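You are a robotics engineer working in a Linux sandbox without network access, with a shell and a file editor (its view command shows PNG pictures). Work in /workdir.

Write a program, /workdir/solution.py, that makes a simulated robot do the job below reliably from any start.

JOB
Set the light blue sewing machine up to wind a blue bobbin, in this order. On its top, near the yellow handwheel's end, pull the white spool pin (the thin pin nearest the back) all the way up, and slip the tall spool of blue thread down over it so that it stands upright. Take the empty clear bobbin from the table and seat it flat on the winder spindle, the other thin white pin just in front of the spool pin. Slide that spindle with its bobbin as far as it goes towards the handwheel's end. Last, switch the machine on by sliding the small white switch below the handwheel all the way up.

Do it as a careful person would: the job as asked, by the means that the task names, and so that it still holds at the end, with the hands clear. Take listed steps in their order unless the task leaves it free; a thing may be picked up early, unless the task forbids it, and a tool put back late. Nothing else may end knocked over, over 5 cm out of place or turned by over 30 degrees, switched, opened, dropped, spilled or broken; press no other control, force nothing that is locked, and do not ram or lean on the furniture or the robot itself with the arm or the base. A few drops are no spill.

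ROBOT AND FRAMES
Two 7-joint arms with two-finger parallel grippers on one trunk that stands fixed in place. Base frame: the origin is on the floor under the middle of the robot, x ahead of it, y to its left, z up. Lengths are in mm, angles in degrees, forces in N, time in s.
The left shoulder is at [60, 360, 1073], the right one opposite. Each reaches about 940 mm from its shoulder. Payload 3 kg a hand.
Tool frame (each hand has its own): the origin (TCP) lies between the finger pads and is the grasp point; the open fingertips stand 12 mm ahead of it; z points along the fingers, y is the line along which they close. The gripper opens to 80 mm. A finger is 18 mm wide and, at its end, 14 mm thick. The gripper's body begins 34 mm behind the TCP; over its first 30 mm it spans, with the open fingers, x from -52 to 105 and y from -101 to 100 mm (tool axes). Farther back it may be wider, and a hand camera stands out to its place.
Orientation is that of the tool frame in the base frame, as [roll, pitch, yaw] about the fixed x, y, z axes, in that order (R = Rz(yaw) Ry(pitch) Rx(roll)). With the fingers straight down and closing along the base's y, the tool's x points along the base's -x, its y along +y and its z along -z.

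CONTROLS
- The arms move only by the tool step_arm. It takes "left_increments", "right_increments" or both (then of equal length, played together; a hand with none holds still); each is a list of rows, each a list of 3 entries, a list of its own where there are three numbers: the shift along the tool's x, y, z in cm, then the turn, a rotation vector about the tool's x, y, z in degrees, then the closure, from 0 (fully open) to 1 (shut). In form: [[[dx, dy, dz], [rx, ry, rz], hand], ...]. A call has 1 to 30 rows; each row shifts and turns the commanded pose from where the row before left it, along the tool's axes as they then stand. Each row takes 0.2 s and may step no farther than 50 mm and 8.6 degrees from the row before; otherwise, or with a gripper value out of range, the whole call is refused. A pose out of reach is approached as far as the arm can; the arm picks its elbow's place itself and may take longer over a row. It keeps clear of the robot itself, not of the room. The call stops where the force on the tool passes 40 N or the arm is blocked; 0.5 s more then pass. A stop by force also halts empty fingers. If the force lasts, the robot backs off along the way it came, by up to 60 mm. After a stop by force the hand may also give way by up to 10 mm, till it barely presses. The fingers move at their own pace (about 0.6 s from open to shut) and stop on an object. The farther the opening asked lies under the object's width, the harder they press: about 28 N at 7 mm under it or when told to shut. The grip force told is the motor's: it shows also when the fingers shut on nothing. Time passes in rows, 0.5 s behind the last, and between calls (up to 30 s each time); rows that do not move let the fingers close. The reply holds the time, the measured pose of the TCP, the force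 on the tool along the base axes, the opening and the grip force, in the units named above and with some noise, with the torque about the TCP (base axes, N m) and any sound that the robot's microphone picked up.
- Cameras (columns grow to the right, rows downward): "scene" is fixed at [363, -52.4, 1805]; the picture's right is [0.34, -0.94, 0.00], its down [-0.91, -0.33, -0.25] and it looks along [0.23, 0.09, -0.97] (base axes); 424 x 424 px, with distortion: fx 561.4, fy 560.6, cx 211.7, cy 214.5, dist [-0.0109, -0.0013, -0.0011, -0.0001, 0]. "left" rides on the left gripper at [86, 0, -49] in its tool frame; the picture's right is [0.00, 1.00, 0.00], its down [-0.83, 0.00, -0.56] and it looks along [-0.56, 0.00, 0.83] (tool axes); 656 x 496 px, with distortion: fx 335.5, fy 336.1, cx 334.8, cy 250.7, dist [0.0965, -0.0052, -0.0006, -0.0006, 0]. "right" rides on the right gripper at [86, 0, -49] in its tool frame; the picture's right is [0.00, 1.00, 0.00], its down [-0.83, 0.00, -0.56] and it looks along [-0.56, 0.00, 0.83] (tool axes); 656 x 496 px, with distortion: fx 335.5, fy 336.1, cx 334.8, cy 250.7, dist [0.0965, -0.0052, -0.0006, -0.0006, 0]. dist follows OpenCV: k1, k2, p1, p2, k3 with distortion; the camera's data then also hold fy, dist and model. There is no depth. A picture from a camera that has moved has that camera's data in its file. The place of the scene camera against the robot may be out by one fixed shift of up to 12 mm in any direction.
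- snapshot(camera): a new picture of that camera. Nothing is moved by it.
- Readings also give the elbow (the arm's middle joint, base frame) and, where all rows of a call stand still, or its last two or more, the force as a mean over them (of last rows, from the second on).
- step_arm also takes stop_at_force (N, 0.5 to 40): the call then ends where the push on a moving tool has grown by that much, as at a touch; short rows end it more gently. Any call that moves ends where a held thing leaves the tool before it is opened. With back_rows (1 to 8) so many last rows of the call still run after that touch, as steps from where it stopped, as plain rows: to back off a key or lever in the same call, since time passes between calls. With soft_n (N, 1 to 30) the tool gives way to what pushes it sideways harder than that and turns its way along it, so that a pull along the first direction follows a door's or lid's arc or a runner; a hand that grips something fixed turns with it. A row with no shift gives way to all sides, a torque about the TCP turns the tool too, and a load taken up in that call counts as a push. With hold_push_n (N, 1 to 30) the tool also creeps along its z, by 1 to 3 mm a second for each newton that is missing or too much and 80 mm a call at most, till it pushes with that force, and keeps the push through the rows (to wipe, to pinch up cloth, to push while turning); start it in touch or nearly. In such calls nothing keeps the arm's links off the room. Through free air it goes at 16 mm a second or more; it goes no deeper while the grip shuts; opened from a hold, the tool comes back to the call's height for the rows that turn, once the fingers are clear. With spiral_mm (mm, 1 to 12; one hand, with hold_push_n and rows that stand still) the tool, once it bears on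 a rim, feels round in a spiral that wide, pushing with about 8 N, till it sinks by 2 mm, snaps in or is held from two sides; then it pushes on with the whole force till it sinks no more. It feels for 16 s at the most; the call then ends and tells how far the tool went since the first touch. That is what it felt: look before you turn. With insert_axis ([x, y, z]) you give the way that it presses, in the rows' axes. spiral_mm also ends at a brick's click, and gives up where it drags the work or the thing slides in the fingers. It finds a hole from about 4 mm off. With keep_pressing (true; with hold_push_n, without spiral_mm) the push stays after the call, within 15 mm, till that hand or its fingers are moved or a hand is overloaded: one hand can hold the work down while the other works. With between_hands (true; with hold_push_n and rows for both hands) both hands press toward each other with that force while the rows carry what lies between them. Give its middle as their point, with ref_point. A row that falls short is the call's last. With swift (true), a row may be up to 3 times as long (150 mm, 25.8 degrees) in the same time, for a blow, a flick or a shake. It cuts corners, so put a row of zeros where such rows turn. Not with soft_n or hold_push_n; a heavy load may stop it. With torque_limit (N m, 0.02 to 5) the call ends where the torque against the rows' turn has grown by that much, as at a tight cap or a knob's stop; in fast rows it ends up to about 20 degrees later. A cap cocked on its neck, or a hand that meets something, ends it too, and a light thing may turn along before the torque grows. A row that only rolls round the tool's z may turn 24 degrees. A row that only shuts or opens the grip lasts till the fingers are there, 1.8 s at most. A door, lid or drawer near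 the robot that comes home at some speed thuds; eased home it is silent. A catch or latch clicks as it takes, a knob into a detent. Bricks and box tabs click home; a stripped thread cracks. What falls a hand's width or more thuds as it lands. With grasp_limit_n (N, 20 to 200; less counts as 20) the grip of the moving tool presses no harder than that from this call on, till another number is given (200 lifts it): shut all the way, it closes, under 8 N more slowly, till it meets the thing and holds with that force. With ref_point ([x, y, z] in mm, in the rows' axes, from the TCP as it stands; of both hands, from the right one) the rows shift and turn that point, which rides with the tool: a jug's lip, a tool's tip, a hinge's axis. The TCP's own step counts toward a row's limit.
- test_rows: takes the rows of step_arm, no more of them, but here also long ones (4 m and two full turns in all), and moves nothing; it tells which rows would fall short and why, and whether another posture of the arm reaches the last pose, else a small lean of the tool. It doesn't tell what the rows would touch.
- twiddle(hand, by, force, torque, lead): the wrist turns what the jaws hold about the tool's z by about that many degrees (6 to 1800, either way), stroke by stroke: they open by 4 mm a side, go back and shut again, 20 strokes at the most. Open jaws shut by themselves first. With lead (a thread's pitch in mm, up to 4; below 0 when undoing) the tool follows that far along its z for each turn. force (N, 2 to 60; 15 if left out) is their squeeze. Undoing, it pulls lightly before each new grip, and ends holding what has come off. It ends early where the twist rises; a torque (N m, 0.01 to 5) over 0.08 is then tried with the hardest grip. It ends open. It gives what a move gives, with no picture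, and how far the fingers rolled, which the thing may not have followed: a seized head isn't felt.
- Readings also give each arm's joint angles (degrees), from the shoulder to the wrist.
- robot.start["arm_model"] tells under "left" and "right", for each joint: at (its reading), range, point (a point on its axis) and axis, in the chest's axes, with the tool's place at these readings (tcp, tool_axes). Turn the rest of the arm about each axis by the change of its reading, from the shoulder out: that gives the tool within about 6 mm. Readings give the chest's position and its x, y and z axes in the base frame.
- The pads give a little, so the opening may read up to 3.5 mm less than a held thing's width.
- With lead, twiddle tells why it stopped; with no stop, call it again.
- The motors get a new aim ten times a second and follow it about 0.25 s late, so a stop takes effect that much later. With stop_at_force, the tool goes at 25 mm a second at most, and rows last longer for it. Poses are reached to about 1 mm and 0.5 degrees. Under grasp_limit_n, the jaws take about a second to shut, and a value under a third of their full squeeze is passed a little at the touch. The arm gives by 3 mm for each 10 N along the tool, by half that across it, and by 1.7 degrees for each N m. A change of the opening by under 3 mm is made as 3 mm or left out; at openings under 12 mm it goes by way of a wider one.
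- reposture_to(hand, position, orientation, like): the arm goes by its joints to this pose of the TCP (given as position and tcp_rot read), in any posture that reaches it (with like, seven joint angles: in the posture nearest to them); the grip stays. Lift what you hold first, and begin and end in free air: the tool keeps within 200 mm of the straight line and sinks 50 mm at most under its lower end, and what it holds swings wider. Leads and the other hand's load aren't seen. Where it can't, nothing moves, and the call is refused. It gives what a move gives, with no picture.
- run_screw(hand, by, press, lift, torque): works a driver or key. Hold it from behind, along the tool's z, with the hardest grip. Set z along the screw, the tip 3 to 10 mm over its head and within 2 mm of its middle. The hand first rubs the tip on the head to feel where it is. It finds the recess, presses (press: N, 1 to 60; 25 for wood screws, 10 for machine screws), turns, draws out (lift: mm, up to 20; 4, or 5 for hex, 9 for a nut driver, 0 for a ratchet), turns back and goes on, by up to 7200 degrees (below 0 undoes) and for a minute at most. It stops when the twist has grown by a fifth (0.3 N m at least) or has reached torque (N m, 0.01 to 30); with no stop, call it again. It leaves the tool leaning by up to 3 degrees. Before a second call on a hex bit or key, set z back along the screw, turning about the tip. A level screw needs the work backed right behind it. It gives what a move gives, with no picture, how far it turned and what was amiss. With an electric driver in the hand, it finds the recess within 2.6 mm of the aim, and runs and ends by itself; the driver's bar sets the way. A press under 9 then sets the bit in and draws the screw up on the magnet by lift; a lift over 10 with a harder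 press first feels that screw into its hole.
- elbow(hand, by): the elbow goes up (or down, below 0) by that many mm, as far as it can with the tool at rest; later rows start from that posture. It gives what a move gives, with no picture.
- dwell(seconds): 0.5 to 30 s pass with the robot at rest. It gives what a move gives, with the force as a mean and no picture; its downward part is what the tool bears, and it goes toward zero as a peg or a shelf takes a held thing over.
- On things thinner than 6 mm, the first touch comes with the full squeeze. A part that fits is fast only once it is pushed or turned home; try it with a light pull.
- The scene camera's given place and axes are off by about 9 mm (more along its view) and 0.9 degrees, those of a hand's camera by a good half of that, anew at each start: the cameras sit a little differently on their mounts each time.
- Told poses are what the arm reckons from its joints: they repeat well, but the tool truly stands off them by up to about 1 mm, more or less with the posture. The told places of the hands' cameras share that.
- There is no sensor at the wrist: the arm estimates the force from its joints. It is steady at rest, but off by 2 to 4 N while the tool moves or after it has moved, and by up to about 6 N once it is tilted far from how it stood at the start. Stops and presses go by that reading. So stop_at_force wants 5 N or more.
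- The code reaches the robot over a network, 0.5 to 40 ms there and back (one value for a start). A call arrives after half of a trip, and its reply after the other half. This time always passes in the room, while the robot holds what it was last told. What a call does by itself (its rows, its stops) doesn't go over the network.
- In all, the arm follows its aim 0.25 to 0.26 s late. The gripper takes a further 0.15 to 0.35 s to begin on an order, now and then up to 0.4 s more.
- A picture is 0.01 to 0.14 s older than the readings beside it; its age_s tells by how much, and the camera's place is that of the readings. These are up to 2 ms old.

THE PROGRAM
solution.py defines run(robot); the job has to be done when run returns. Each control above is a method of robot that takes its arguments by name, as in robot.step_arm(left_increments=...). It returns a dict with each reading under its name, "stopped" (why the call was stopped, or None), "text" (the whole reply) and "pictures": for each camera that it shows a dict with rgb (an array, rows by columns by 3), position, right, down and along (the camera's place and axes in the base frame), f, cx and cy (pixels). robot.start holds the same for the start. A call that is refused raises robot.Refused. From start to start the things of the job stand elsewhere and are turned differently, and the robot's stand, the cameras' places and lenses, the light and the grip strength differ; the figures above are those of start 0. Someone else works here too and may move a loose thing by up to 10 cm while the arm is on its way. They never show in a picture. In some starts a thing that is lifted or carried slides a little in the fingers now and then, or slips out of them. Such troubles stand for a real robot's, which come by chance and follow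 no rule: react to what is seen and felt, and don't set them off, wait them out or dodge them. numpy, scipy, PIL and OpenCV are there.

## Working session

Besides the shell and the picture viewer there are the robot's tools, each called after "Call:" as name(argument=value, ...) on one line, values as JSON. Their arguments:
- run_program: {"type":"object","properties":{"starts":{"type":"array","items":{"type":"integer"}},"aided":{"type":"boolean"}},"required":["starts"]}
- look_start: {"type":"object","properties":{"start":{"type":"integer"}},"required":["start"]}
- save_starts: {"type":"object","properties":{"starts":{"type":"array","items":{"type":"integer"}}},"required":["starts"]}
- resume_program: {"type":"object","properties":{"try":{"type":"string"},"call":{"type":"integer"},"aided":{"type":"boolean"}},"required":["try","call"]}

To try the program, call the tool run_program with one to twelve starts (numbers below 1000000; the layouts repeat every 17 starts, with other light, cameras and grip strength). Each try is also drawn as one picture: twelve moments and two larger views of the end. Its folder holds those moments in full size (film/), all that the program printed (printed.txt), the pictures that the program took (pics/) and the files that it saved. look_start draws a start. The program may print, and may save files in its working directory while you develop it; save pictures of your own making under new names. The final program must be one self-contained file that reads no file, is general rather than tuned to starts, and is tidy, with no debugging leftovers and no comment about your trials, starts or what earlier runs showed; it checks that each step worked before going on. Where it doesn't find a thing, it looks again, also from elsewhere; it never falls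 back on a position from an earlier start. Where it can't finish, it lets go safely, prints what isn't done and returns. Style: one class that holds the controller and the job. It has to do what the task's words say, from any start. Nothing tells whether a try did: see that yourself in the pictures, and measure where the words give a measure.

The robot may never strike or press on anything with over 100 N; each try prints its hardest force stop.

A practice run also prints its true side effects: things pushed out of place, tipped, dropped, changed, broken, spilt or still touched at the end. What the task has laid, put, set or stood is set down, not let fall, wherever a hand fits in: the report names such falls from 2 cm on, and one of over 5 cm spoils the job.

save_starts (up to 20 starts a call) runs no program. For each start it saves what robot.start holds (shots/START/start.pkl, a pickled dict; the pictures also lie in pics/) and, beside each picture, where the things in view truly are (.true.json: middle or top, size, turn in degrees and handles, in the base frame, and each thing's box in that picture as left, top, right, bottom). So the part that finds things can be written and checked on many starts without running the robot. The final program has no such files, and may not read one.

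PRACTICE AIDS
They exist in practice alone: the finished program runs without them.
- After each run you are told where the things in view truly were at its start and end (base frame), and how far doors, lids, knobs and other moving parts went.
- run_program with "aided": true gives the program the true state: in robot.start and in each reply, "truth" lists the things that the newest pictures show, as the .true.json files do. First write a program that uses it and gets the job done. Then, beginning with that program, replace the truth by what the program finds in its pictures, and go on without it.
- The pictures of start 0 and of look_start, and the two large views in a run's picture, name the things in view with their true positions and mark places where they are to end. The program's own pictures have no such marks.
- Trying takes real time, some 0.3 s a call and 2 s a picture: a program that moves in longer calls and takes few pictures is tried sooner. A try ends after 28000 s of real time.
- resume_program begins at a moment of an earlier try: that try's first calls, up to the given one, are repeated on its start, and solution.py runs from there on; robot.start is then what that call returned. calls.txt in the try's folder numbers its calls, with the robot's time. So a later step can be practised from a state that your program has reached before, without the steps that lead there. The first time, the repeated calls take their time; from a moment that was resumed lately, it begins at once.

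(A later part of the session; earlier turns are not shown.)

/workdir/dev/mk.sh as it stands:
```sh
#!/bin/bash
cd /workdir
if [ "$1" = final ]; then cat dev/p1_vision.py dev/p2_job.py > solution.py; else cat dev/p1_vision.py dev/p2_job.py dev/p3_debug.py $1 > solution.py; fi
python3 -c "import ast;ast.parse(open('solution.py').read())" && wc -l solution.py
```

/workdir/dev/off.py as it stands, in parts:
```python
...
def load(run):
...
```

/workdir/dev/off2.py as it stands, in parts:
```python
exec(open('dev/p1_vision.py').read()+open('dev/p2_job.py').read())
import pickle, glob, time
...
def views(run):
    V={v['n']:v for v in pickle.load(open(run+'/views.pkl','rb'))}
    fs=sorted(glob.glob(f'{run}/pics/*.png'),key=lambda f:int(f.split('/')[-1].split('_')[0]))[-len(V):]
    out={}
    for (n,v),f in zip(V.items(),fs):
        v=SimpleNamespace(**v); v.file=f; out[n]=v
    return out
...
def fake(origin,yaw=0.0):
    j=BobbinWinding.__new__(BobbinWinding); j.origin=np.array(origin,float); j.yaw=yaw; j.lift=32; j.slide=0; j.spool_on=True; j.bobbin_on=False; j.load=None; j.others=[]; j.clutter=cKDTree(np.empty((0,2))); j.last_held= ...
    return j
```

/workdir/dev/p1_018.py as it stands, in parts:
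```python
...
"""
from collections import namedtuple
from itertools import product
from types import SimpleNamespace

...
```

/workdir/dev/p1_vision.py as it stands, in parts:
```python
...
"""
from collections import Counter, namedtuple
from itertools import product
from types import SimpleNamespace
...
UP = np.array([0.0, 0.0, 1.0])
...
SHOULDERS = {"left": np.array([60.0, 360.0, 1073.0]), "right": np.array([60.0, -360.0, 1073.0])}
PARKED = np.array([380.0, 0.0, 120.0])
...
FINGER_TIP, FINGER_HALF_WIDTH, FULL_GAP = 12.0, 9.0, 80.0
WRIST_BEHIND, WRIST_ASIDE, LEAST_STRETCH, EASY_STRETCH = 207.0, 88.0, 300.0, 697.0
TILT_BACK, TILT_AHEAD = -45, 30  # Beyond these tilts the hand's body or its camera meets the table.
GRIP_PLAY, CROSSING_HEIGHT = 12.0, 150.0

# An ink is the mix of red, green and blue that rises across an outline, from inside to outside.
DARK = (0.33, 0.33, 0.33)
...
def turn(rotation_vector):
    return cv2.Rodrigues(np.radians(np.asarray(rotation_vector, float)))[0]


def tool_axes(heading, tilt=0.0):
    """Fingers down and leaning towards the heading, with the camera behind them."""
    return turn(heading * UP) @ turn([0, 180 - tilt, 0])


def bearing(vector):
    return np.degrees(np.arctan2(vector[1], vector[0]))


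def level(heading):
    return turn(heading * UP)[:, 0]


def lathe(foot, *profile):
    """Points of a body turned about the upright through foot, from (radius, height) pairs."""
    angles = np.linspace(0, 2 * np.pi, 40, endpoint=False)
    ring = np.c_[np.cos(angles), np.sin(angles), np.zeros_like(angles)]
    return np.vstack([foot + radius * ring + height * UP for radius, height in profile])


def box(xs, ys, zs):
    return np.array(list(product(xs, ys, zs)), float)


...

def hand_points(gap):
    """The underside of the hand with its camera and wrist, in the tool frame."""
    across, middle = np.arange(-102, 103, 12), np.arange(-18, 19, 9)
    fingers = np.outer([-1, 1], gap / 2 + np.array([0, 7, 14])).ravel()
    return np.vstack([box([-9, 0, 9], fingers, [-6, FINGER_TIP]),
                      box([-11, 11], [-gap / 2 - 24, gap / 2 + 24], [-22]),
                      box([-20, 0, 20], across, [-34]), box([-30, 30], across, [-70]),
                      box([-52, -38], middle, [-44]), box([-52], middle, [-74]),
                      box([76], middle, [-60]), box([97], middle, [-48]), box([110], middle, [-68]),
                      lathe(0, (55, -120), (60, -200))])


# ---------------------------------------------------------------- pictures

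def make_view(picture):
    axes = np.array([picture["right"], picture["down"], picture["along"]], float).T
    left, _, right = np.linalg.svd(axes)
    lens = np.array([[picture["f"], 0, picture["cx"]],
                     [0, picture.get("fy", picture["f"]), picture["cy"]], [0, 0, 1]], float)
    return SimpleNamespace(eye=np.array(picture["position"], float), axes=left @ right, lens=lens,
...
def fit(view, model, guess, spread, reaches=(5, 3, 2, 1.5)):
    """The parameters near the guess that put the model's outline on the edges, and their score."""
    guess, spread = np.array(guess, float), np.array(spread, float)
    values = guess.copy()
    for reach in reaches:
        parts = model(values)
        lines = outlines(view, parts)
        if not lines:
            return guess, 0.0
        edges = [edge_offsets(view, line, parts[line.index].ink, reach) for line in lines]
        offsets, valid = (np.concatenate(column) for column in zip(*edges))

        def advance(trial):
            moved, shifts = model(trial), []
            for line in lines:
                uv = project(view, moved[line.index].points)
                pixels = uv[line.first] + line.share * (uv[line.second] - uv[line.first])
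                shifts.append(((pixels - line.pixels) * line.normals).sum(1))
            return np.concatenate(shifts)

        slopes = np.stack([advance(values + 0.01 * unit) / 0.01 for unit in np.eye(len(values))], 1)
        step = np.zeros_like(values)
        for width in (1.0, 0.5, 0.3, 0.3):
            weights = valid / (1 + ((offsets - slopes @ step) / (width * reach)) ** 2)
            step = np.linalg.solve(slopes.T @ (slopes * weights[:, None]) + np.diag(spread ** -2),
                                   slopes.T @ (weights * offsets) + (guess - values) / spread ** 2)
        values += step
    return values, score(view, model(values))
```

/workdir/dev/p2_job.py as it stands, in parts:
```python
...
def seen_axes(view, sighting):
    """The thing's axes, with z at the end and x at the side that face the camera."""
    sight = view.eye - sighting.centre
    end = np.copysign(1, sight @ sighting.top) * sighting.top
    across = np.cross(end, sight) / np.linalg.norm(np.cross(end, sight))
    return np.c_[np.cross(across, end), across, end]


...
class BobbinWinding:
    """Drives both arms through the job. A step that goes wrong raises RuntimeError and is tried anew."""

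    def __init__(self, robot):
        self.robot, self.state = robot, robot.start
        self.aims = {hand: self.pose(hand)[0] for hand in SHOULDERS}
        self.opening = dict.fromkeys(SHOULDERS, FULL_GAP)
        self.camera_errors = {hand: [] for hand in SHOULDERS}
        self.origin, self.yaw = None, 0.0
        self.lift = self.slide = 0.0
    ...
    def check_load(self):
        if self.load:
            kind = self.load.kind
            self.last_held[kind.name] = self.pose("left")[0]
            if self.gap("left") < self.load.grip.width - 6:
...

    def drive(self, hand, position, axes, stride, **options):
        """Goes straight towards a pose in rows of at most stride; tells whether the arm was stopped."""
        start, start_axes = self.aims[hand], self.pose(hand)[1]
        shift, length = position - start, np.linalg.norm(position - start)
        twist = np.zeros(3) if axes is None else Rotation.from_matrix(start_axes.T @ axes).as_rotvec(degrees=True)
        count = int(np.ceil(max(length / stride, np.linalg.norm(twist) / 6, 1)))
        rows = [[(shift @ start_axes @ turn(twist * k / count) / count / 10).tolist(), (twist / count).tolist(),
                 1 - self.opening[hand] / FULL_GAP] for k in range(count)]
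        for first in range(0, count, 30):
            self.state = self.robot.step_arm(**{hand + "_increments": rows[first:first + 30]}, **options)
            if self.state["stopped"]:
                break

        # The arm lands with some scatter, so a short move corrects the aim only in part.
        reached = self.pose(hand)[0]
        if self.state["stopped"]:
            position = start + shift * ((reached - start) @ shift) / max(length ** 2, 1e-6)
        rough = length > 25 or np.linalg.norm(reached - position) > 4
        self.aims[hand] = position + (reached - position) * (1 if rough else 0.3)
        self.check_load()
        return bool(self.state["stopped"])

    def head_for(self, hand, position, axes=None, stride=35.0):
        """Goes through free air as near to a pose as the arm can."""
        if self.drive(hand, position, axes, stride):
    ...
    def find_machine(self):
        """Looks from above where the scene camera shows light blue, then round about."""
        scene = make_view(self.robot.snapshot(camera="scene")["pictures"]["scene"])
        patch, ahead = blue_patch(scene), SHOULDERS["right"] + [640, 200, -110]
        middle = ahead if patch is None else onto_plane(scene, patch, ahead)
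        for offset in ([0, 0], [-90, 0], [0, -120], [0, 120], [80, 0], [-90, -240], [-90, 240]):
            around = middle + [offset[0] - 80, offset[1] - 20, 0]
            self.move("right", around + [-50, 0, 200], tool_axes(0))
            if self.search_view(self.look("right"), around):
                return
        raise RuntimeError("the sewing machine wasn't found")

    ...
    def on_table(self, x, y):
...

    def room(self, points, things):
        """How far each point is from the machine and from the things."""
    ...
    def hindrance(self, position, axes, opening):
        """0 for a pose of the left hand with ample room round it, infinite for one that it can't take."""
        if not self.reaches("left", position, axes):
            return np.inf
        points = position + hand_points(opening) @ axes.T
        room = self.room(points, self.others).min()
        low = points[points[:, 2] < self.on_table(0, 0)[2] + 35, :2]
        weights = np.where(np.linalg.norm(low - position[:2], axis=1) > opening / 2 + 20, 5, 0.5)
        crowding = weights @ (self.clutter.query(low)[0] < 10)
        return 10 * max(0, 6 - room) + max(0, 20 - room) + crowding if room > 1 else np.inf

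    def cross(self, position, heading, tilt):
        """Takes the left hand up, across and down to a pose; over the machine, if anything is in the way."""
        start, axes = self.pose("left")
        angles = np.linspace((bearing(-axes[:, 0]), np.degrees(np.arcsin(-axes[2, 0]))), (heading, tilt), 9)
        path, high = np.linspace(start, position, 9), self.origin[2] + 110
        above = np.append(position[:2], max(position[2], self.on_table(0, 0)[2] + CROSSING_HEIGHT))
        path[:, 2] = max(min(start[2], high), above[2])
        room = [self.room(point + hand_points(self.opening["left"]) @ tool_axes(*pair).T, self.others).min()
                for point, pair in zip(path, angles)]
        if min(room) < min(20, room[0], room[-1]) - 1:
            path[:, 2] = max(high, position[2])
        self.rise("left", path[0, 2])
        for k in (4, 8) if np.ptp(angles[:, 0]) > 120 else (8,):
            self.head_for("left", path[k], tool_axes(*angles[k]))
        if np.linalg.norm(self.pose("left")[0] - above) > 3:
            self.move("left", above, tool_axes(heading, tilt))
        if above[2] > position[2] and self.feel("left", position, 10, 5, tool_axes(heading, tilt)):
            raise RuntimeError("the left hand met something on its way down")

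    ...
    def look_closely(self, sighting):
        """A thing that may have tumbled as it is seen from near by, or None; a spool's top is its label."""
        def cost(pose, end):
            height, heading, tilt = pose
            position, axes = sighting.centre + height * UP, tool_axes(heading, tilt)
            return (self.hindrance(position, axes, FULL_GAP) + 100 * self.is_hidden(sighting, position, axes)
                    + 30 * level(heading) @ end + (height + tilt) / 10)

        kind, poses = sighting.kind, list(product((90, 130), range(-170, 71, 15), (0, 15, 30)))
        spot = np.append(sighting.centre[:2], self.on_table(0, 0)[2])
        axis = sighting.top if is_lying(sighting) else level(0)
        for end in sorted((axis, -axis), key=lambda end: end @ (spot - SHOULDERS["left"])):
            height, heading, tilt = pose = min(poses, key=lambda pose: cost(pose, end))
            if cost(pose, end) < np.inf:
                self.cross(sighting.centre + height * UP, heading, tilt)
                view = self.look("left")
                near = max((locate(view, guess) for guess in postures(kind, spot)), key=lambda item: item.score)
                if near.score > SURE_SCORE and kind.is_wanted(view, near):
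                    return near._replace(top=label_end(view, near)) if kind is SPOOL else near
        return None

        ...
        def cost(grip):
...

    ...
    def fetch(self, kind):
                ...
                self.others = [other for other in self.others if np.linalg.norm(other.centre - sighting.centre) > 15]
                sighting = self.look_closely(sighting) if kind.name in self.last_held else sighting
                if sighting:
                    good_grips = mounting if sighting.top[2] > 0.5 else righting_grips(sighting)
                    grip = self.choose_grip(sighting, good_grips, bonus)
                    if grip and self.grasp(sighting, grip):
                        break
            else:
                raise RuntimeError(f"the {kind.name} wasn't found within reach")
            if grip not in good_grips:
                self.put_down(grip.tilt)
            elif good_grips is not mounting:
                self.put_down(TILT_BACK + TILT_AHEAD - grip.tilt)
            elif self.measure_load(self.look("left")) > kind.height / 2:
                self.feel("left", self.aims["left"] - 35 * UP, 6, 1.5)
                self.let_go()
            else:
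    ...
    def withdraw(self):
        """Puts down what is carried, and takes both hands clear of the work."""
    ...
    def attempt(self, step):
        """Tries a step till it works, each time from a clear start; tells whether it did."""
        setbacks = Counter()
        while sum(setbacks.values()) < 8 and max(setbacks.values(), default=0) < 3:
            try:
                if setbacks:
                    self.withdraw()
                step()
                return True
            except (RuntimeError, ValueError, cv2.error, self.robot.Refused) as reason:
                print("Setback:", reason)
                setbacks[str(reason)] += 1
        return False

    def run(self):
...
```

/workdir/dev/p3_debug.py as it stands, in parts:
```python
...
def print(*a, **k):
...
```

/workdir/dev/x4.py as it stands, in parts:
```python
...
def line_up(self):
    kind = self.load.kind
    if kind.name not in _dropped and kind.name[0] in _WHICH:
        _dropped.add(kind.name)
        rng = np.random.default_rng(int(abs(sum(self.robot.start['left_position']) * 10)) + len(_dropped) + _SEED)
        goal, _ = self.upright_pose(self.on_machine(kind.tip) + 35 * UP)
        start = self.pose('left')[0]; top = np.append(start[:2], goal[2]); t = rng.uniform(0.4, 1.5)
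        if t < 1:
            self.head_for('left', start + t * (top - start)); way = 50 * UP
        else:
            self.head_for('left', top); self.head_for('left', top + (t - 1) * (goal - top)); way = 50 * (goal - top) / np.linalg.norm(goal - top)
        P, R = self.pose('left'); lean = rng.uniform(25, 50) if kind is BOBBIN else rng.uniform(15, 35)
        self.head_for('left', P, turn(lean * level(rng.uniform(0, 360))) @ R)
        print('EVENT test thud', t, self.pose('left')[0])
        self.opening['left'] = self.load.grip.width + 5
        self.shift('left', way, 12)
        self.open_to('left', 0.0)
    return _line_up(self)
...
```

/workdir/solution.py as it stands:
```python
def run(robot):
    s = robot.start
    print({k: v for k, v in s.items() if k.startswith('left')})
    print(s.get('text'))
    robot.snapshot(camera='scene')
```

```bash
cd /workdir; cp dev/p1_vision.py dev/p1_019.py; cp dev/p2_job.py dev/p2_019.py; python3 - <<'EOF'
import re
def sub(path, old, new):
    s = open(path).read()
    assert s.count(old) == 1, (s.count(old), old)
    open(path, 'w').write(s.replace(old, new))
p1, p2 = 'dev/p1_vision.py', 'dev/p2_job.py'
sub(p1, "from collections import Counter, namedtuple\n", "from collections import namedtuple\nfrom contextlib import suppress\n")
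sub(p1, '''def hand_points(gap):
    """The underside of the hand with its camera and wrist, in the tool frame."""
    across, middle = np.arange(-102, 103, 12), np.arange(-18, 19, 9)
    fingers = np.outer([-1, 1], gap / 2 + np.array([0, 7, 14])).ravel()
    return np.vstack([box([-9, 0, 9], fingers, [-6, FINGER_TIP]),
                      box([-11, 11], [-gap / 2 - 24, gap / 2 + 24], [-22]),
                      box([-20, 0, 20], across, [-34]), box([-30, 30], across, [-70]),
                      box([-52, -38], middle, [-44]), box([-52], middle, [-74]),
                      box([76], middle, [-60]), box([97], middle, [-48]), box([110], middle, [-68]),
                      lathe(0, (55, -120), (60, -200))])
''', '''def hand_points(gap):
    """The underside of the hand with its camera and wrist, in the tool frame."""
    across, middle = np.arange(-102, 103, 12), np.arange(-18, 19, 9)
    fingers = np.outer([-1, 1], gap / 2 + np.array([0, 7, 14])).ravel()
    return np.vstack([box([-9, 0, 9], fingers, [-6, FINGER_TIP]),
                      box([-11, 11], [-gap / 2 - 24, gap / 2 + 24], [-22]),
                      box([-20, 0, 20], across, [-34]), box([-30, 30], across, [-70]),
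                      box([-52, -38], middle, [-44]), box([-52], middle, [-74]),
                      box([76], middle, [-60]), box([97], middle, [-48]), box([110], middle, [-68]),
                      lathe(0, (55, -120), (60, -200), (60, -270))[::2]])


def left_arm_points(position, axes, gap):
    """The left hand in a pose, and the forearm's end, which stands out to the sides of the wrist."""
    fingers, wrist = axes[:, 2], position - WRIST_BEHIND * axes[:, 2]
    side = unit(np.cross(wrist - SHOULDERS["left"] - 200 * UP, fingers))
    forearm = lathe([WRIST_ASIDE, 0, 0], (60, -135), (60, 0), (60, 135))[::2]
    return np.vstack([position + hand_points(gap) @ axes.T, wrist + forearm @ [np.cross(side, fingers), fingers, side]])
''')
sub(p1, '''def bearing(vector):''', '''def unit(vector):
    return vector / np.linalg.norm(vector)


def bearing(vector):''')
sub(p1, "advance(values + 0.01 * unit) / 0.01 for unit in np.eye(len(values))", "advance(values + nudge) / 0.01 for nudge in 0.01 * np.eye(len(values))")
sub(p2, "    across = np.cross(end, sight) / np.linalg.norm(np.cross(end, sight))\n", "    across = unit(np.cross(end, sight))\n")
sub(p2, '''    sight = view.eye - sighting.centre
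    return abs(sight @ sighting.top) / np.linalg.norm(sight) < 0.93
''', '''    return abs(unit(view.eye - sighting.centre) @ sighting.top) < 0.93
''')
sub(p2, "        points = position + hand_points(opening) @ axes.T\n", "        points = left_arm_points(position, axes, opening)\n")
sub(p2, 'self.room(point + hand_points(self.opening["left"]) @ tool_axes(*pair).T, self.others).min()', 'self.room(left_arm_points(point, tool_axes(*pair), self.opening["left"]), self.others).min()')
sub(p2, '''        self.check_load()
        return bool(self.state["stopped"])
''', '''        self.check_load()
        if "blocked" in (self.state["stopped"] or ""):
            raise RuntimeError(f"the {hand} arm was blocked")
        return bool(self.state["stopped"])
''')
sub(p2, '''            if cost(pose, end) < np.inf:
                self.cross(sighting.centre + height * UP, heading, tilt)
''', '''            if cost(pose, end) == np.inf:
                break
            with suppress(RuntimeError):
                self.cross(sighting.centre + height * UP, heading, tilt)
''')
sub(p2, '''raise RuntimeError(f"the {kind.name} wasn't found within reach")''', '''raise LookupError(f"the {kind.name} wasn't found within reach")''')
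sub(p2, '''raise RuntimeError("the sewing machine wasn't found")''', '''raise LookupError("the sewing machine wasn't found")''')
sub(p2, '''        setbacks = Counter()
        while sum(setbacks.values()) < 8 and max(setbacks.values(), default=0) < 3:
            try:
                if setbacks:
                    self.withdraw()
                step()
                return True
            except (RuntimeError, ValueError, cv2.error, self.robot.Refused) as reason:
                print("Setback:", reason)
                setbacks[str(reason)] += 1
        return False
''', '''        tries = vain_searches = 0
        while tries < MOST_TRIES and vain_searches < MOST_SEARCHES:
            try:
                if tries:
                    self.withdraw()
                step()
                return True
            except (RuntimeError, LookupError, ValueError, cv2.error, self.robot.Refused) as reason:
                print("Setback:", reason)
                tries, vain_searches = tries + 1, vain_searches + isinstance(reason, LookupError)
        return False
''')
sub(p2, '''A step that goes wrong raises RuntimeError and is tried anew."""''', '''A step that goes wrong raises an error and is tried anew."""''')
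sub(p1, "GRIP_PLAY, CROSSING_HEIGHT = 12.0, 150.0\n", "GRIP_PLAY, CROSSING_HEIGHT = 12.0, 150.0\nMOST_TRIES, MOST_SEARCHES = 10, 2\n")
EOF
cat dev/off2.py | head -60; dev/mk.sh; awk 'length>120' solution.py | head
```

```text
exec(open('dev/p1_vision.py').read()+open('dev/p2_job.py').read())
import pickle, glob, time
np.set_printoptions(precision=2,suppress=True,linewidth=200)
def views(run):
    V={v['n']:v for v in pickle.load(open(run+'/views.pkl','rb'))}
    fs=sorted(glob.glob(f'{run}/pics/*.png'),key=lambda f:int(f.split('/')[-1].split('_')[0]))[-len(V):]
    out={}
    for (n,v),f in zip(V.items(),fs):
        v=SimpleNamespace(**v); v.file=f; out[n]=v
    return out
def ready(v):
    v.rgb=cv2.GaussianBlur(cv2.imread(v.file)[:,:,::-1].astype(np.float32),(0,0),0.7); v.fields={}
    v.covers=[c if isinstance(c,tuple) else cover_of(v,c) for c in v.covers[:4]]; return v
def draw(v,parts,c=None,k=3,S=320,txt=''):
    L=outlines(v,parts); P=np.vstack([l.pixels for l in L]) if L else np.zeros((1,2))
    if c is None: c=P.mean(0)
    im=cv2.warpAffine(np.clip(v.rgb[:,:,::-1],0,255).astype(np.uint8),np.array([[k,0,S/2-k*c[0]],[0,k,S/2-k*c[1]]]),(S,S),flags=cv2.INTER_CUBIC)
    for x,y in np.round((P-c)*k+S/2).astype(int): cv2.circle(im,(int(x),int(y)),0,(0,0,255),-1)
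    cv2.putText(im,txt,(3,12),0,0.4,(0,0,255),1)
    return im
def sheet(ims,cols,out='dev/a.png'):
    ims=list(ims)
    while len(ims)%cols: ims.append(np.zeros_like(ims[0]))
    cv2.imwrite(out,np.vstack([np.hstack(ims[i:i+cols]) for i in range(0,len(ims),cols)]))
def fake(origin,yaw=0.0):
    j=BobbinWinding.__new__(BobbinWinding); j.origin=np.array(origin,float); j.yaw=yaw; j.lift=32; j.slide=0; j.spool_on=True; j.bobbin_on=False; j.load=None; j.others=[]; j.clutter=cKDTree(np.empty((0,2))); j.last_held={}
    return j
1374 solution.py
    if isinstance(a, Sighting): return '%s(%.0f,%.0f,%.0f%s %.2f)' % (a.kind.name[0], *a.centre, ' L%.0f' % bearing(a.top) if is_lying(a) else '', a.score)
    if isinstance(a, np.ndarray) and a.shape == (3, 3): return 'h%.0f/t%.1f' % (bearing(-a[:, 0]), np.degrees(np.arccos(-a[2, 2])))
            extra = '| at %s F %s gap %s %s' % (s[h + '_position'], s[h + '_contact_force'], s[h + '_finger_gap'], (s['stopped'] or '')[:17])
        print('%3d %6.1f' % (self.robot.n, self.state['clock']), name, ' '.join(map(_short, a)), '->', _short(r), extra, 'cpu %.1f' % t if t > 1 else '')
    if _n.split('_')[0] in ('read', 'choose', 'search', 'find', 'check', 'grasp', 'put', 'cross') and _n != 'check_load' or _n in ('measure_load', 'look_closely'): _wrap(_n)
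            if rep.get('heard') or (rep.get('stopped') and 'as much as was asked' not in rep['stopped']): print('%3d' % s.n, name, 'EVENT', rep.get('heard'), rep.get('stopped'))
```

```bash
cd /workdir; cat > dev/t17.py <<'EOF'
exec(open('dev/off2.py').read())
am = pickle.load(open(sorted(glob.glob('shots/*/start.pkl'))[0],'rb'))['arm_model']['left']
def fk(q):
    P=np.array(am['point'],float); A=np.array(am['axis'],float)
    for i in range(7):
        R=turn(A[i]*(q[i]-am['at'][i])); P[i+1:]=(P[i+1:]-P[i])@R.T+P[i]; A[i+1:]=A[i+1:]@R.T
    return P+[0,0,1073],A
errs=[]
states=[{'left_position': [633.1, 140.6, 814.7], 'left_tcp_rot': [179.9, -43.8, 140.1],'left_joint angles': [22.9, 60.7, 3.1, 61.1, -13.0, 101.0, -11.9]}]
for r in glob.glob('runs/019_*'):
    states+=[v['state'] for v in pickle.load(open(r+'/views.pkl','rb'))]
for s in states:
    p=np.array(s['left_position']); ax=Rotation.from_euler('xyz',s['left_tcp_rot'],degrees=True).as_matrix()
    if p[2]>960: continue
    P,A=fk(s['left_joint angles'])
    pts=left_arm_points(p,ax,30)[-60:].reshape(3,20,3).mean(1)
    e=min(np.linalg.norm(pts[0]-(P[5]+k*135*A[5])) for k in (1,-1))
    errs.append((np.linalg.norm(pts[1]-P[5]),e,bearing(-ax[:,0]),np.degrees(np.arcsin(-ax[2,0])),*p))
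errs=np.array(errs); print(errs[0]); print(np.percentile(errs[:,:2],[50,90,99,100],axis=0)); print(errs[np.argsort(-errs[:,1])[:8]])
j=fake([700,-117,986]); print('blocked', j.hindrance(np.array([633.,141,815]),tool_axes(-40,-45),38), j.room(left_arm_points(np.array([633.,141,815]),tool_axes(-40,-45),38),[]).min())
j=fake([650,-117,986]); print('dial', j.room(left_arm_points(np.array([739.,222,765]),tool_axes(-80,-45),32),[]).min())
for o in product((650,700),(-117,-167,-217)):
    j=fake([*o,986]); print(o)
    for hd in (0,-150):
        print('  ',hd,[[next((h for h in (190,310) if j.hindrance(j.on_table(x,y)+h*(UP-level(hd)/4),tool_axes(hd),80)==0),0) for y in (40,220,290,400,580)] for x in (-300,-140,20,180)])
EOF
python3 dev/t17.py
```

```text
[  5.04   9.19 -39.9  -43.8  633.1  140.6  814.7 ]
[[ 26.28  48.14]
 [ 51.4   94.16]
 [ 72.   131.61]
 [ 80.37 147.46]]
[[  80.37  147.46  -20.     30.    563.1  -125.3   845.6 ]
 [  74.73  136.91   10.1    19.1   641.8    68.1   806.7 ]
 [  74.65  136.17   10.1    19.1   641.8    67.4   812.3 ]
 [  73.11  134.41   -4.8    30.2   563.8  -125.    846.3 ]
 [  71.06  129.22    9.6    18.8   641.2    67.4   857.7 ]
 [  70.11  128.07   54.8    -0.1   384.6   226.    850.4 ]
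 [  65.14  118.3     0.1    -0.1   510.7   231.9   939.7 ]
 [  63.02  115.83  -24.9    10.    640.5   115.    807.6 ]]
blocked inf -31.498705926389334
dial 3.7000048944016157
(650, -117)
   0 [[190, 190, 190, 0, 0], [190, 190, 190, 190, 190], [0, 190, 190, 190, 190], [0, 190, 190, 190, 190]]
   -150 [[190, 190, 190, 190, 190], [0, 190, 190, 190, 190], [0, 190, 190, 190, 190], [0, 0, 0, 0, 0]]
(650, -167)
   0 [[190, 190, 190, 0, 0], [190, 190, 190, 190, 190], [0, 190, 190, 190, 190], [0, 0, 190, 190, 190]]
   -150 [[190, 190, 190, 190, 190], [0, 190, 190, 190, 190], [0, 190, 190, 190, 190], [0, 0, 0, 0, 0]]
(650, -217)
   0 [[190, 190, 190, 190, 0], [190, 190, 190, 190, 190], [0, 190, 190, 190, 190], [0, 0, 190, 190, 190]]
   -150 [[190, 190, 190, 190, 190], [0, 190, 190, 190, 190], [0, 190, 190, 190, 190], [0, 0, 0, 0, 0]]
(700, -117)
   0 [[190, 190, 190, 190, 190], [190, 190, 190, 190, 190], [0, 190, 190, 190, 190], [0, 0, 0, 190, 190]]
   -150 [[190, 190, 190, 190, 190], [0, 190, 190, 190, 190], [0, 190, 190, 190, 190], [0, 0, 0, 0, 0]]
(700, -167)
   0 [[190, 190, 190, 190, 0], [190, 190, 190, 190, 190], [0, 190, 190, 190, 190], [0, 0, 0, 310, 190]]
   -150 [[190, 190, 190, 190, 190], [0, 190, 190, 190, 190], [0, 190, 190, 190, 190], [0, 0, 0, 0, 0]]
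(700, -217)
   0 [[190, 190, 190, 190, 0], [190, 190, 190, 190, 190], [0, 190, 190, 190, 190], [0, 0, 0, 0, 190]]
   -150 [[190, 190, 190, 190, 190], [0, 190, 190, 190, 190], [0, 190, 190, 190, 190], [0, 0, 0, 0, 0]]
```

```bash
cd /workdir; cat >> dev/t17.py <<'EOF'
print()
rows=[]
for r in sorted(glob.glob('runs/019_*'))+sorted(glob.glob('runs/016_*')):
  for v in pickle.load(open(r+'/views.pkl','rb')):
    s=v['state']; p=np.array(s['left_position']); ax=Rotation.from_euler('xyz',s['left_tcp_rot'],degrees=True).as_matrix()
    if p[2]>830: continue
    P,A=fk(s['left_joint angles']); w=P[6]-SHOULDERS['left']
    rows.append((int(r[5:8]),v['n'],*p[:2],bearing(-ax[:,0]),np.degrees(np.arcsin(-ax[2,0])),bearing(P[6]-P[5])-bearing(w),(P[3]-SHOULDERS['left'])@np.cross(UP,level(bearing(w))),P[3][2],*s['left_joint angles']))
rows=np.array(rows); np.set_printoptions(precision=0); print(rows[::5])
EOF
python3 dev/t17.py | tail -n 50
```

```text
[[  80.37  147.46  -20.     30.    563.1  -125.3   845.6 ]
 [  74.73  136.91   10.1    19.1   641.8    68.1   806.7 ]
 [  74.65  136.17   10.1    19.1   641.8    67.4   812.3 ]
 [  73.11  134.41   -4.8    30.2   563.8  -125.    846.3 ]
 [  71.06  129.22    9.6    18.8   641.2    67.4   857.7 ]
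 [  70.11  128.07   54.8    -0.1   384.6   226.    850.4 ]
 [  65.14  118.3     0.1    -0.1   510.7   231.9   939.7 ]
 [  63.02  115.83  -24.9    10.    640.5   115.    807.6 ]]
blocked inf -31.498705926389334
dial 3.7000048944016157
(650, -117)
   0 [[190, 190, 190, 0, 0], [190, 190, 190, 190, 190], [0, 190, 190, 190, 190], [0, 190, 190, 190, 190]]
   -150 [[190, 190, 190, 190, 190], [0, 190, 190, 190, 190], [0, 190, 190, 190, 190], [0, 0, 0, 0, 0]]
(650, -167)
   0 [[190, 190, 190, 0, 0], [190, 190, 190, 190, 190], [0, 190, 190, 190, 190], [0, 0, 190, 190, 190]]
   -150 [[190, 190, 190, 190, 190], [0, 190, 190, 190, 190], [0, 190, 190, 190, 190], [0, 0, 0, 0, 0]]
(650, -217)
   0 [[190, 190, 190, 190, 0], [190, 190, 190, 190, 190], [0, 190, 190, 190, 190], [0, 0, 190, 190, 190]]
   -150 [[190, 190, 190, 190, 190], [0, 190, 190, 190, 190], [0, 190, 190, 190, 190], [0, 0, 0, 0, 0]]
(700, -117)
   0 [[190, 190, 190, 190, 190], [190, 190, 190, 190, 190], [0, 190, 190, 190, 190], [0, 0, 0, 190, 190]]
   -150 [[190, 190, 190, 190, 190], [0, 190, 190, 190, 190], [0, 190, 190, 190, 190], [0, 0, 0, 0, 0]]
(700, -167)
   0 [[190, 190, 190, 190, 0], [190, 190, 190, 190, 190], [0, 190, 190, 190, 190], [0, 0, 0, 310, 190]]
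   -150 [[190, 190, 190, 190, 190], [0, 190, 190, 190, 190], [0, 190, 190, 190, 190], [0, 0, 0, 0, 0]]
(700, -217)
   0 [[190, 190, 190, 190, 0], [190, 190, 190, 190, 190], [0, 190, 190, 190, 190], [0, 0, 0, 0, 190]]
   -150 [[190, 190, 190, 190, 190], [0, 190, 190, 190, 190], [0, 190, 190, 190, 190], [0, 0, 0, 0, 0]]

[[  19.   65.  701.  -26.  -50.   20.  -10.   58. 1216.   14.   50.   19.   92.  -15.   22.  -13.]
 [  19.  200.  745.  101.   10.    9.   25. -127. 1166. -124.  -63.  136.   84.   48.   45.    8.]
 [  19.   85.  633.  100.  -25.   10.  -14.   57. 1286.    5.   35.   18.  115.  -25.   23.   17.]
 [  19.   62.  675.  148.  -20.   12.   -6.   23. 1278.   12.   37.    7.  113.  -11.   19.    7.]
 [  19.  292.  619.  166.   70.   12.   -7.   20. 1294.   14.   33.    6.  116.  -28.   34.  113.]
 [  19.  235.  543.  300.  -10.    2.    3.  -10. 1347.   12.   18.   -5.  141.    5.   19.   -7.]
 [  19.  313.  750.  202.    5.   -0.    2.  -10. 1217.   16.   49.   -4.   86.    4.   44.   16.]
 [  19.  200.  642.  117.  -25.   10.   35. -189. 1216. -104.  -55.  124.  110.   70.   44.  -44.]
 [  19.  278.  644.  194.   70.    5.   43. -232. 1149. -102.  -70.  112.  108.   73.   60.   48.]
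 [  19.  153.  641.  165.  -20.    2.  -18.   81. 1278.   -8.   38.   27.  113.  -29.   35.   17.]
 [  19.   62.  671.  109.  -15.   21.  -14.   25. 1277.   16.   37.    4.  115.  -27.    9.   29.]
 [  19.  196.  798.  128.  -80.   10.  -20.   85. 1133.   -8.   68.   38.   66.  -32.   52.  -52.]
 [  19.  180.  766.  199.    0.    0.  -13.   62. 1195.   -5.   54.   24.   81.  -25.   49.   26.]
 [  16.   62.  627.   70. -170.   20.  -36.  108. 1214.   -6.   52.   38.   90.  -20.   64. -134.]
 [  16.  140.  638.   54.  -25.   10.   30. -154. 1228. -107.  -51.  133.  106.   59.   38.  -33.]
 [  16.   70.  649.   63.  -85.    2.  -12.   57. 1256.    8.   42.   19.  102.  -18.   39.  -48.]
 [  16.  104.  747.  101.   10.   10.   -3.   12. 1214.   18.   50.    4.   87.  -13.   36.   40.]
 [  16.  129.  639.    3.  -25.   20.  -15.   40. 1261.   20.   40.    9.  109.  -30.   12.   29.]
 [  16.   68.  619.  111.  -15.   10.  -10.   30. 1296.   14.   32.    9.  120.  -18.   19.   22.]
 [  16.   94.  754.  132.  -90.    0.  -12.   58. 1190.    1.   55.   22.   79.  -24.   50.  -60.]
 [  16.  100.  799.  126.  -85.   11.  -15.   57. 1142.   -0.   64.   25.   66.  -16.   50.  -65.]]
```

```bash
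cd /workdir; cat > dev/t18.py <<'EOF'
import pickle, glob, numpy as np, sys
np.set_printoptions(precision=0,suppress=True,linewidth=200)
for r in sorted(sum((glob.glob(f'runs/{n}_*') for n in sys.argv[1:]),[])):
    V=pickle.load(open(r+'/views.pkl','rb'))
    for hand in ('left','right'):
        prev=None; flips=[]
        for v in V:
            s=v['state']; q=np.array(s[hand+'_joint angles']); bad=abs(q[2])>75
            if prev is not None and bad!=prev[0]: flips.append(f"\n      {prev[1]} {prev[2]} {prev[3][:3]} -> {v['n']} {np.array(s[hand+'_position'])} {q[:3]}")
            prev=(bad,v['n'],np.array(s[hand+'_position']),q)
        if flips: print(r,hand,*flips[:3])
EOF
python3 dev/t18.py 016 019 015
```

```text
runs/015_start10 right 
      140 [ 630. -124. 1061.] [12. 13. 11.] -> 144 [525. -86. 867.] [-44.  59.  76.] 
      144 [525. -86. 867.] [-44.  59.  76.] -> 148 [560. -86. 842.] [-42.  65.  71.] 
      148 [560. -86. 842.] [-42.  65.  71.] -> 154 [524. -87. 867.] [-46.  64.  77.]
runs/015_start13 left 
      138 [302. 361. 940.] [-57. -99.  71.] -> 142 [710.  97. 941.] [-108.  -68.  102.] 
      222 [ 391. -154.  942.] [-57. -70.  93.] -> 225 [392. 386. 940.] [-68. -61.  70.] 
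      225 [392. 386. 940.] [-68. -61.  70.] -> 231 [623.  74. 940.] [-90. -83.  86.]
runs/015_start15 right 
      145 [ 630. -123. 1063.] [10. 13. 14.] -> 149 [525. -83. 868.] [-43.  60.  76.] 
      149 [525. -83. 868.] [-43.  60.  76.] -> 154 [561. -84. 842.] [-42.  67.  72.] 
      154 [561. -84. 842.] [-42.  67.  72.] -> 160 [524. -83. 866.] [-44.  63.  76.]
runs/015_start16 right 
      142 [ 629.  -74. 1061.] [16. 16. 12.] -> 146 [526. -36. 865.] [-70. -62. 112.]
runs/015_start28 right 
      152 [ 682.  -75. 1059.] [16. 25. 11.] -> 156 [574. -36. 866.] [-79. -61. 115.]
runs/015_start4 right 
      155 [ 630. -124. 1060.] [10. 13. 13.] -> 159 [525. -86. 866.] [-44.  60.  76.] 
      159 [525. -86. 866.] [-44.  60.  76.] -> 163 [560. -85. 841.] [-42.  66.  72.] 
      163 [560. -85. 841.] [-42.  66.  72.] -> 169 [522. -86. 865.] [-45.  63.  76.]
runs/015_start7 right 
      185 [ 631. -126. 1061.] [11. 13. 12.] -> 189 [526. -84. 866.] [-44.  60.  76.] 
      189 [526. -84. 866.] [-44.  60.  76.] -> 194 [562. -85. 844.] [-42.  66.  72.] 
      194 [562. -85. 844.] [-42.  66.  72.] -> 200 [526. -85. 869.] [-45.  63.  77.]
runs/016_start13 right 
      140 [ 630. -175. 1061.] [ 7. 10. 12.] -> 144 [ 525. -133.  867.] [-60. -79. 112.]
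runs/016_start14 left 
      90 [ 648. -165. 1048.] [26. 48. 29.] -> 107 [ 648. -167. 1096.] [-106.  -58.  114.] 
      107 [ 648. -167. 1096.] [-106.  -58.  114.] -> 111 [ 440.  360. 1190.] [-54. -45.  39.] 
      127 [ 440.  360. 1190.] [-54. -45.  39.] -> 133 [623. 124. 939.] [-98. -41. 113.]
runs/016_start14 right 
      231 [ 629. -125. 1058.] [12. 12. 11.] -> 235 [525. -84. 865.] [-59. -79. 114.]
runs/016_start17 right 
      145 [ 628.  -76. 1060.] [14. 16. 14.] -> 149 [522. -37. 865.] [-58. -80. 114.]
runs/016_start18 right 
      149 [ 631. -176. 1059.] [ 6. 10. 12.] -> 153 [ 526. -136.  864.] [-60. -79. 112.]
runs/016_start19 right 
      220 [ 631. -173. 1060.] [ 9. 10. 10.] -> 224 [ 524. -136.  868.] [-58. -82. 111.]
runs/016_start20 right 
      147 [ 630. -125. 1061.] [11. 13. 13.] -> 151 [523. -87. 865.] [-45.  59.  75.] 
      151 [523. -87. 865.] [-45.  59.  75.] -> 155 [559. -85. 843.] [-42.  65.  71.] 
      155 [559. -85. 843.] [-42.  65.  71.] -> 161 [523. -86. 867.] [-46.  64.  76.]
runs/016_start21 right 
      143 [ 632. -124. 1062.] [ 8. 13. 16.] -> 147 [522. -85. 866.] [-44.  60.  76.] 
      147 [522. -85. 866.] [-44.  60.  76.] -> 152 [559. -84. 841.] [-42.  66.  71.] 
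      152 [559. -84. 841.] [-42.  66.  71.] -> 158 [524. -84. 867.] [-45.  63.  76.]
runs/019_start1 left 
      71 [700. -26. 809.] [14. 51. 19.] -> 81 [ 648. -217. 1092.] [-108.  -52.  132.]
runs/019_start15 left 
      62 [656. 116. 808.] [ 4. 38. 18.] -> 72 [ 646. -166. 1091.] [-109.  -53.  124.]
runs/019_start16 left 
      191 [740. 213. 792.] [-13.  53.  31.] -> 202 [ 631.  -78. 1060.] [-106.  -46.  123.]
runs/019_start5 left 
      196 [798. 128. 794.] [-8. 68. 38.] -> 206 [ 681. -129. 1063.] [-120.  -49.  142.] 
      405 [385. 226. 850.] [-55. -42.  92.] -> 411 [385. 226. 850.] [-35.  -7.  62.] 
      571 [314. 187. 850.] [  2. -12.  39.] -> 579 [ 679. -130. 1065.] [-109.  -65.  104.]
runs/019_start8 left 
      214 [621. 282. 938.] [-48.  24.  59.] -> 217 [463. 101. 940.] [-59.   7.  92.] 
      217 [463. 101. 940.] [-59.   7.  92.] -> 220 [781. 284. 941.] [-25.  48.  44.]
```

```bash
cd /workdir; grep -n "PARKED" dev/p1_vision.py dev/p2_job.py; python3 - <<'EOF'
import pickle, glob
for f in sorted(glob.glob('shots/*/start.pkl'), key=lambda f:int(f.split('/')[1]))[:17]:
    s=pickle.load(open(f,'rb')); print(f.split('/')[1], s['left_position'], s['left_joint angles'][:3], s['right_position'], s['right_joint angles'][:3], s['chest position'])
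EOF
```

```text
dev/p1_vision.py:33:PARKED = np.array([380.0, 0.0, 120.0])
dev/p2_job.py:242:        self.move(hand, SHOULDERS[hand] + PARKED, tool_axes(0))
dev/p2_job.py:270:            self.move(hand, SHOULDERS[hand] + PARKED, tool_axes(heading))
dev/p2_job.py:870:            if np.linalg.norm(position - SHOULDERS[hand] - PARKED) > 20:
0 [580.4, 254.1, 1196.7] [5.7, -5.8, 5.4] [499.5, -288.4, 1164.5] [4.4, -20.8, 4.2] [0.1, 0.1, 1073.0]
1 [496.2, 133.7, 1257.5] [19.7, -11.9, 6.7] [555.0, -345.4, 1196.9] [2.7, -12.1, -0.9] [-0.3, 0.0, 1073.0]
2 [550.9, 77.3, 1195.0] [24.7, 0.6, 5.3] [530.1, -341.5, 1246.1] [2.9, -15.9, -0.5] [-0.0, -0.0, 1072.9]
3 [472.7, 109.6, 1201.5] [22.1, -14.4, 8.0] [484.0, -358.5, 1164.4] [2.0, -24.5, -1.5] [0.0, -0.2, 1073.0]
4 [624.0, 124.4, 1202.5] [18.3, 9.3, 4.9] [473.8, -297.9, 1195.2] [3.0, -25.6, 4.5] [0.0, 0.1, 1072.9]
5 [666.2, 132.6, 1180.6] [15.1, 16.5, 6.6] [573.4, -355.8, 1241.0] [1.9, -8.3, -1.3] [-0.1, 0.2, 1073.0]
6 [552.0, 198.5, 1260.5] [10.6, -7.0, 7.0] [524.6, -327.7, 1161.7] [-1.3, -17.1, 4.7] [0.1, -0.1, 1073.0]
7 [472.5, 110.6, 1245.7] [21.4, -13.9, 8.5] [552.5, -361.3, 1250.1] [1.2, -11.8, -1.2] [-0.3, -0.1, 1073.1]
8 [535.4, 213.7, 1198.2] [10.3, -11.8, 6.1] [612.2, -262.2, 1258.9] [5.0, 1.0, 5.1] [-0.0, -0.0, 1073.0]
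9 [651.4, 162.1, 1181.9] [13.8, 11.5, 5.4] [505.3, -318.8, 1205.1] [0.1, -20.6, 4.4] [-0.0, -0.0, 1072.9]
10 [586.5, 151.3, 1230.6] [17.0, 1.2, 4.7] [579.3, -281.5, 1160.2] [4.9, -6.7, 3.5] [-0.2, 0.1, 1073.0]
11 [514.6, 144.3, 1213.9] [18.4, -10.7, 6.3] [541.8, -247.2, 1229.3] [6.3, -11.9, 6.1] [0.1, -0.1, 1073.2]
12 [652.8, 212.7, 1219.8] [8.2, 9.6, 6.4] [641.4, -273.6, 1177.2] [5.0, 4.5, 3.6] [-0.0, 0.1, 1073.0]
13 [528.3, 92.8, 1181.9] [22.7, -4.3, 6.8] [513.0, -393.7, 1177.3] [-3.4, -19.2, -0.7] [-0.0, 0.0, 1072.8]
14 [617.6, 191.5, 1196.6] [11.6, 3.7, 5.4] [448.4, -289.4, 1167.7] [4.7, -29.9, 4.6] [-0.1, -0.1, 1073.0]
15 [604.4, 158.9, 1161.6] [13.9, 3.2, 6.5] [419.4, -300.9, 1192.7] [3.2, -35.7, 4.7] [-0.1, 0.0, 1072.9]
16 [555.8, 178.5, 1231.8] [14.7, -5.9, 5.1] [557.9, -218.2, 1188.4] [10.3, -8.1, 5.2] [0.0, 0.0, 1073.0]
```

```bash
cd /workdir; python3 - <<'EOF'
def sub(path, old, new, n=1):
    s = open(path).read()
    assert s.count(old) == n, (s.count(old), old)
    open(path, 'w').write(s.replace(old, new))
p1, p2 = 'dev/p1_vision.py', 'dev/p2_job.py'
sub(p1, "PARKED = np.array([380.0, 0.0, 120.0])\n", 'PARKED = {"left": np.array([670.0, 320.0, 1180.0]), "right": np.array([440.0, -360.0, 1193.0])}\n')
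sub(p2, "SHOULDERS[hand] + PARKED", "PARKED[hand]", 2)
sub(p2, "position - SHOULDERS[hand] - PARKED", "position - PARKED[hand]")
EOF
sed -i "s/^_WHICH, _SEED = .*/_WHICH, _SEED = 'be', 20/" dev/x4.py
sed -i 's/lean = rng.uniform(25, 50) if kind is BOBBIN else rng.uniform(15, 35)/lean = rng.uniform(10, 35) if kind is BOBBIN else rng.uniform(8, 25)/' dev/x4.py
dev/mk.sh dev/x4.py
```

```text
1398 solution.py
```

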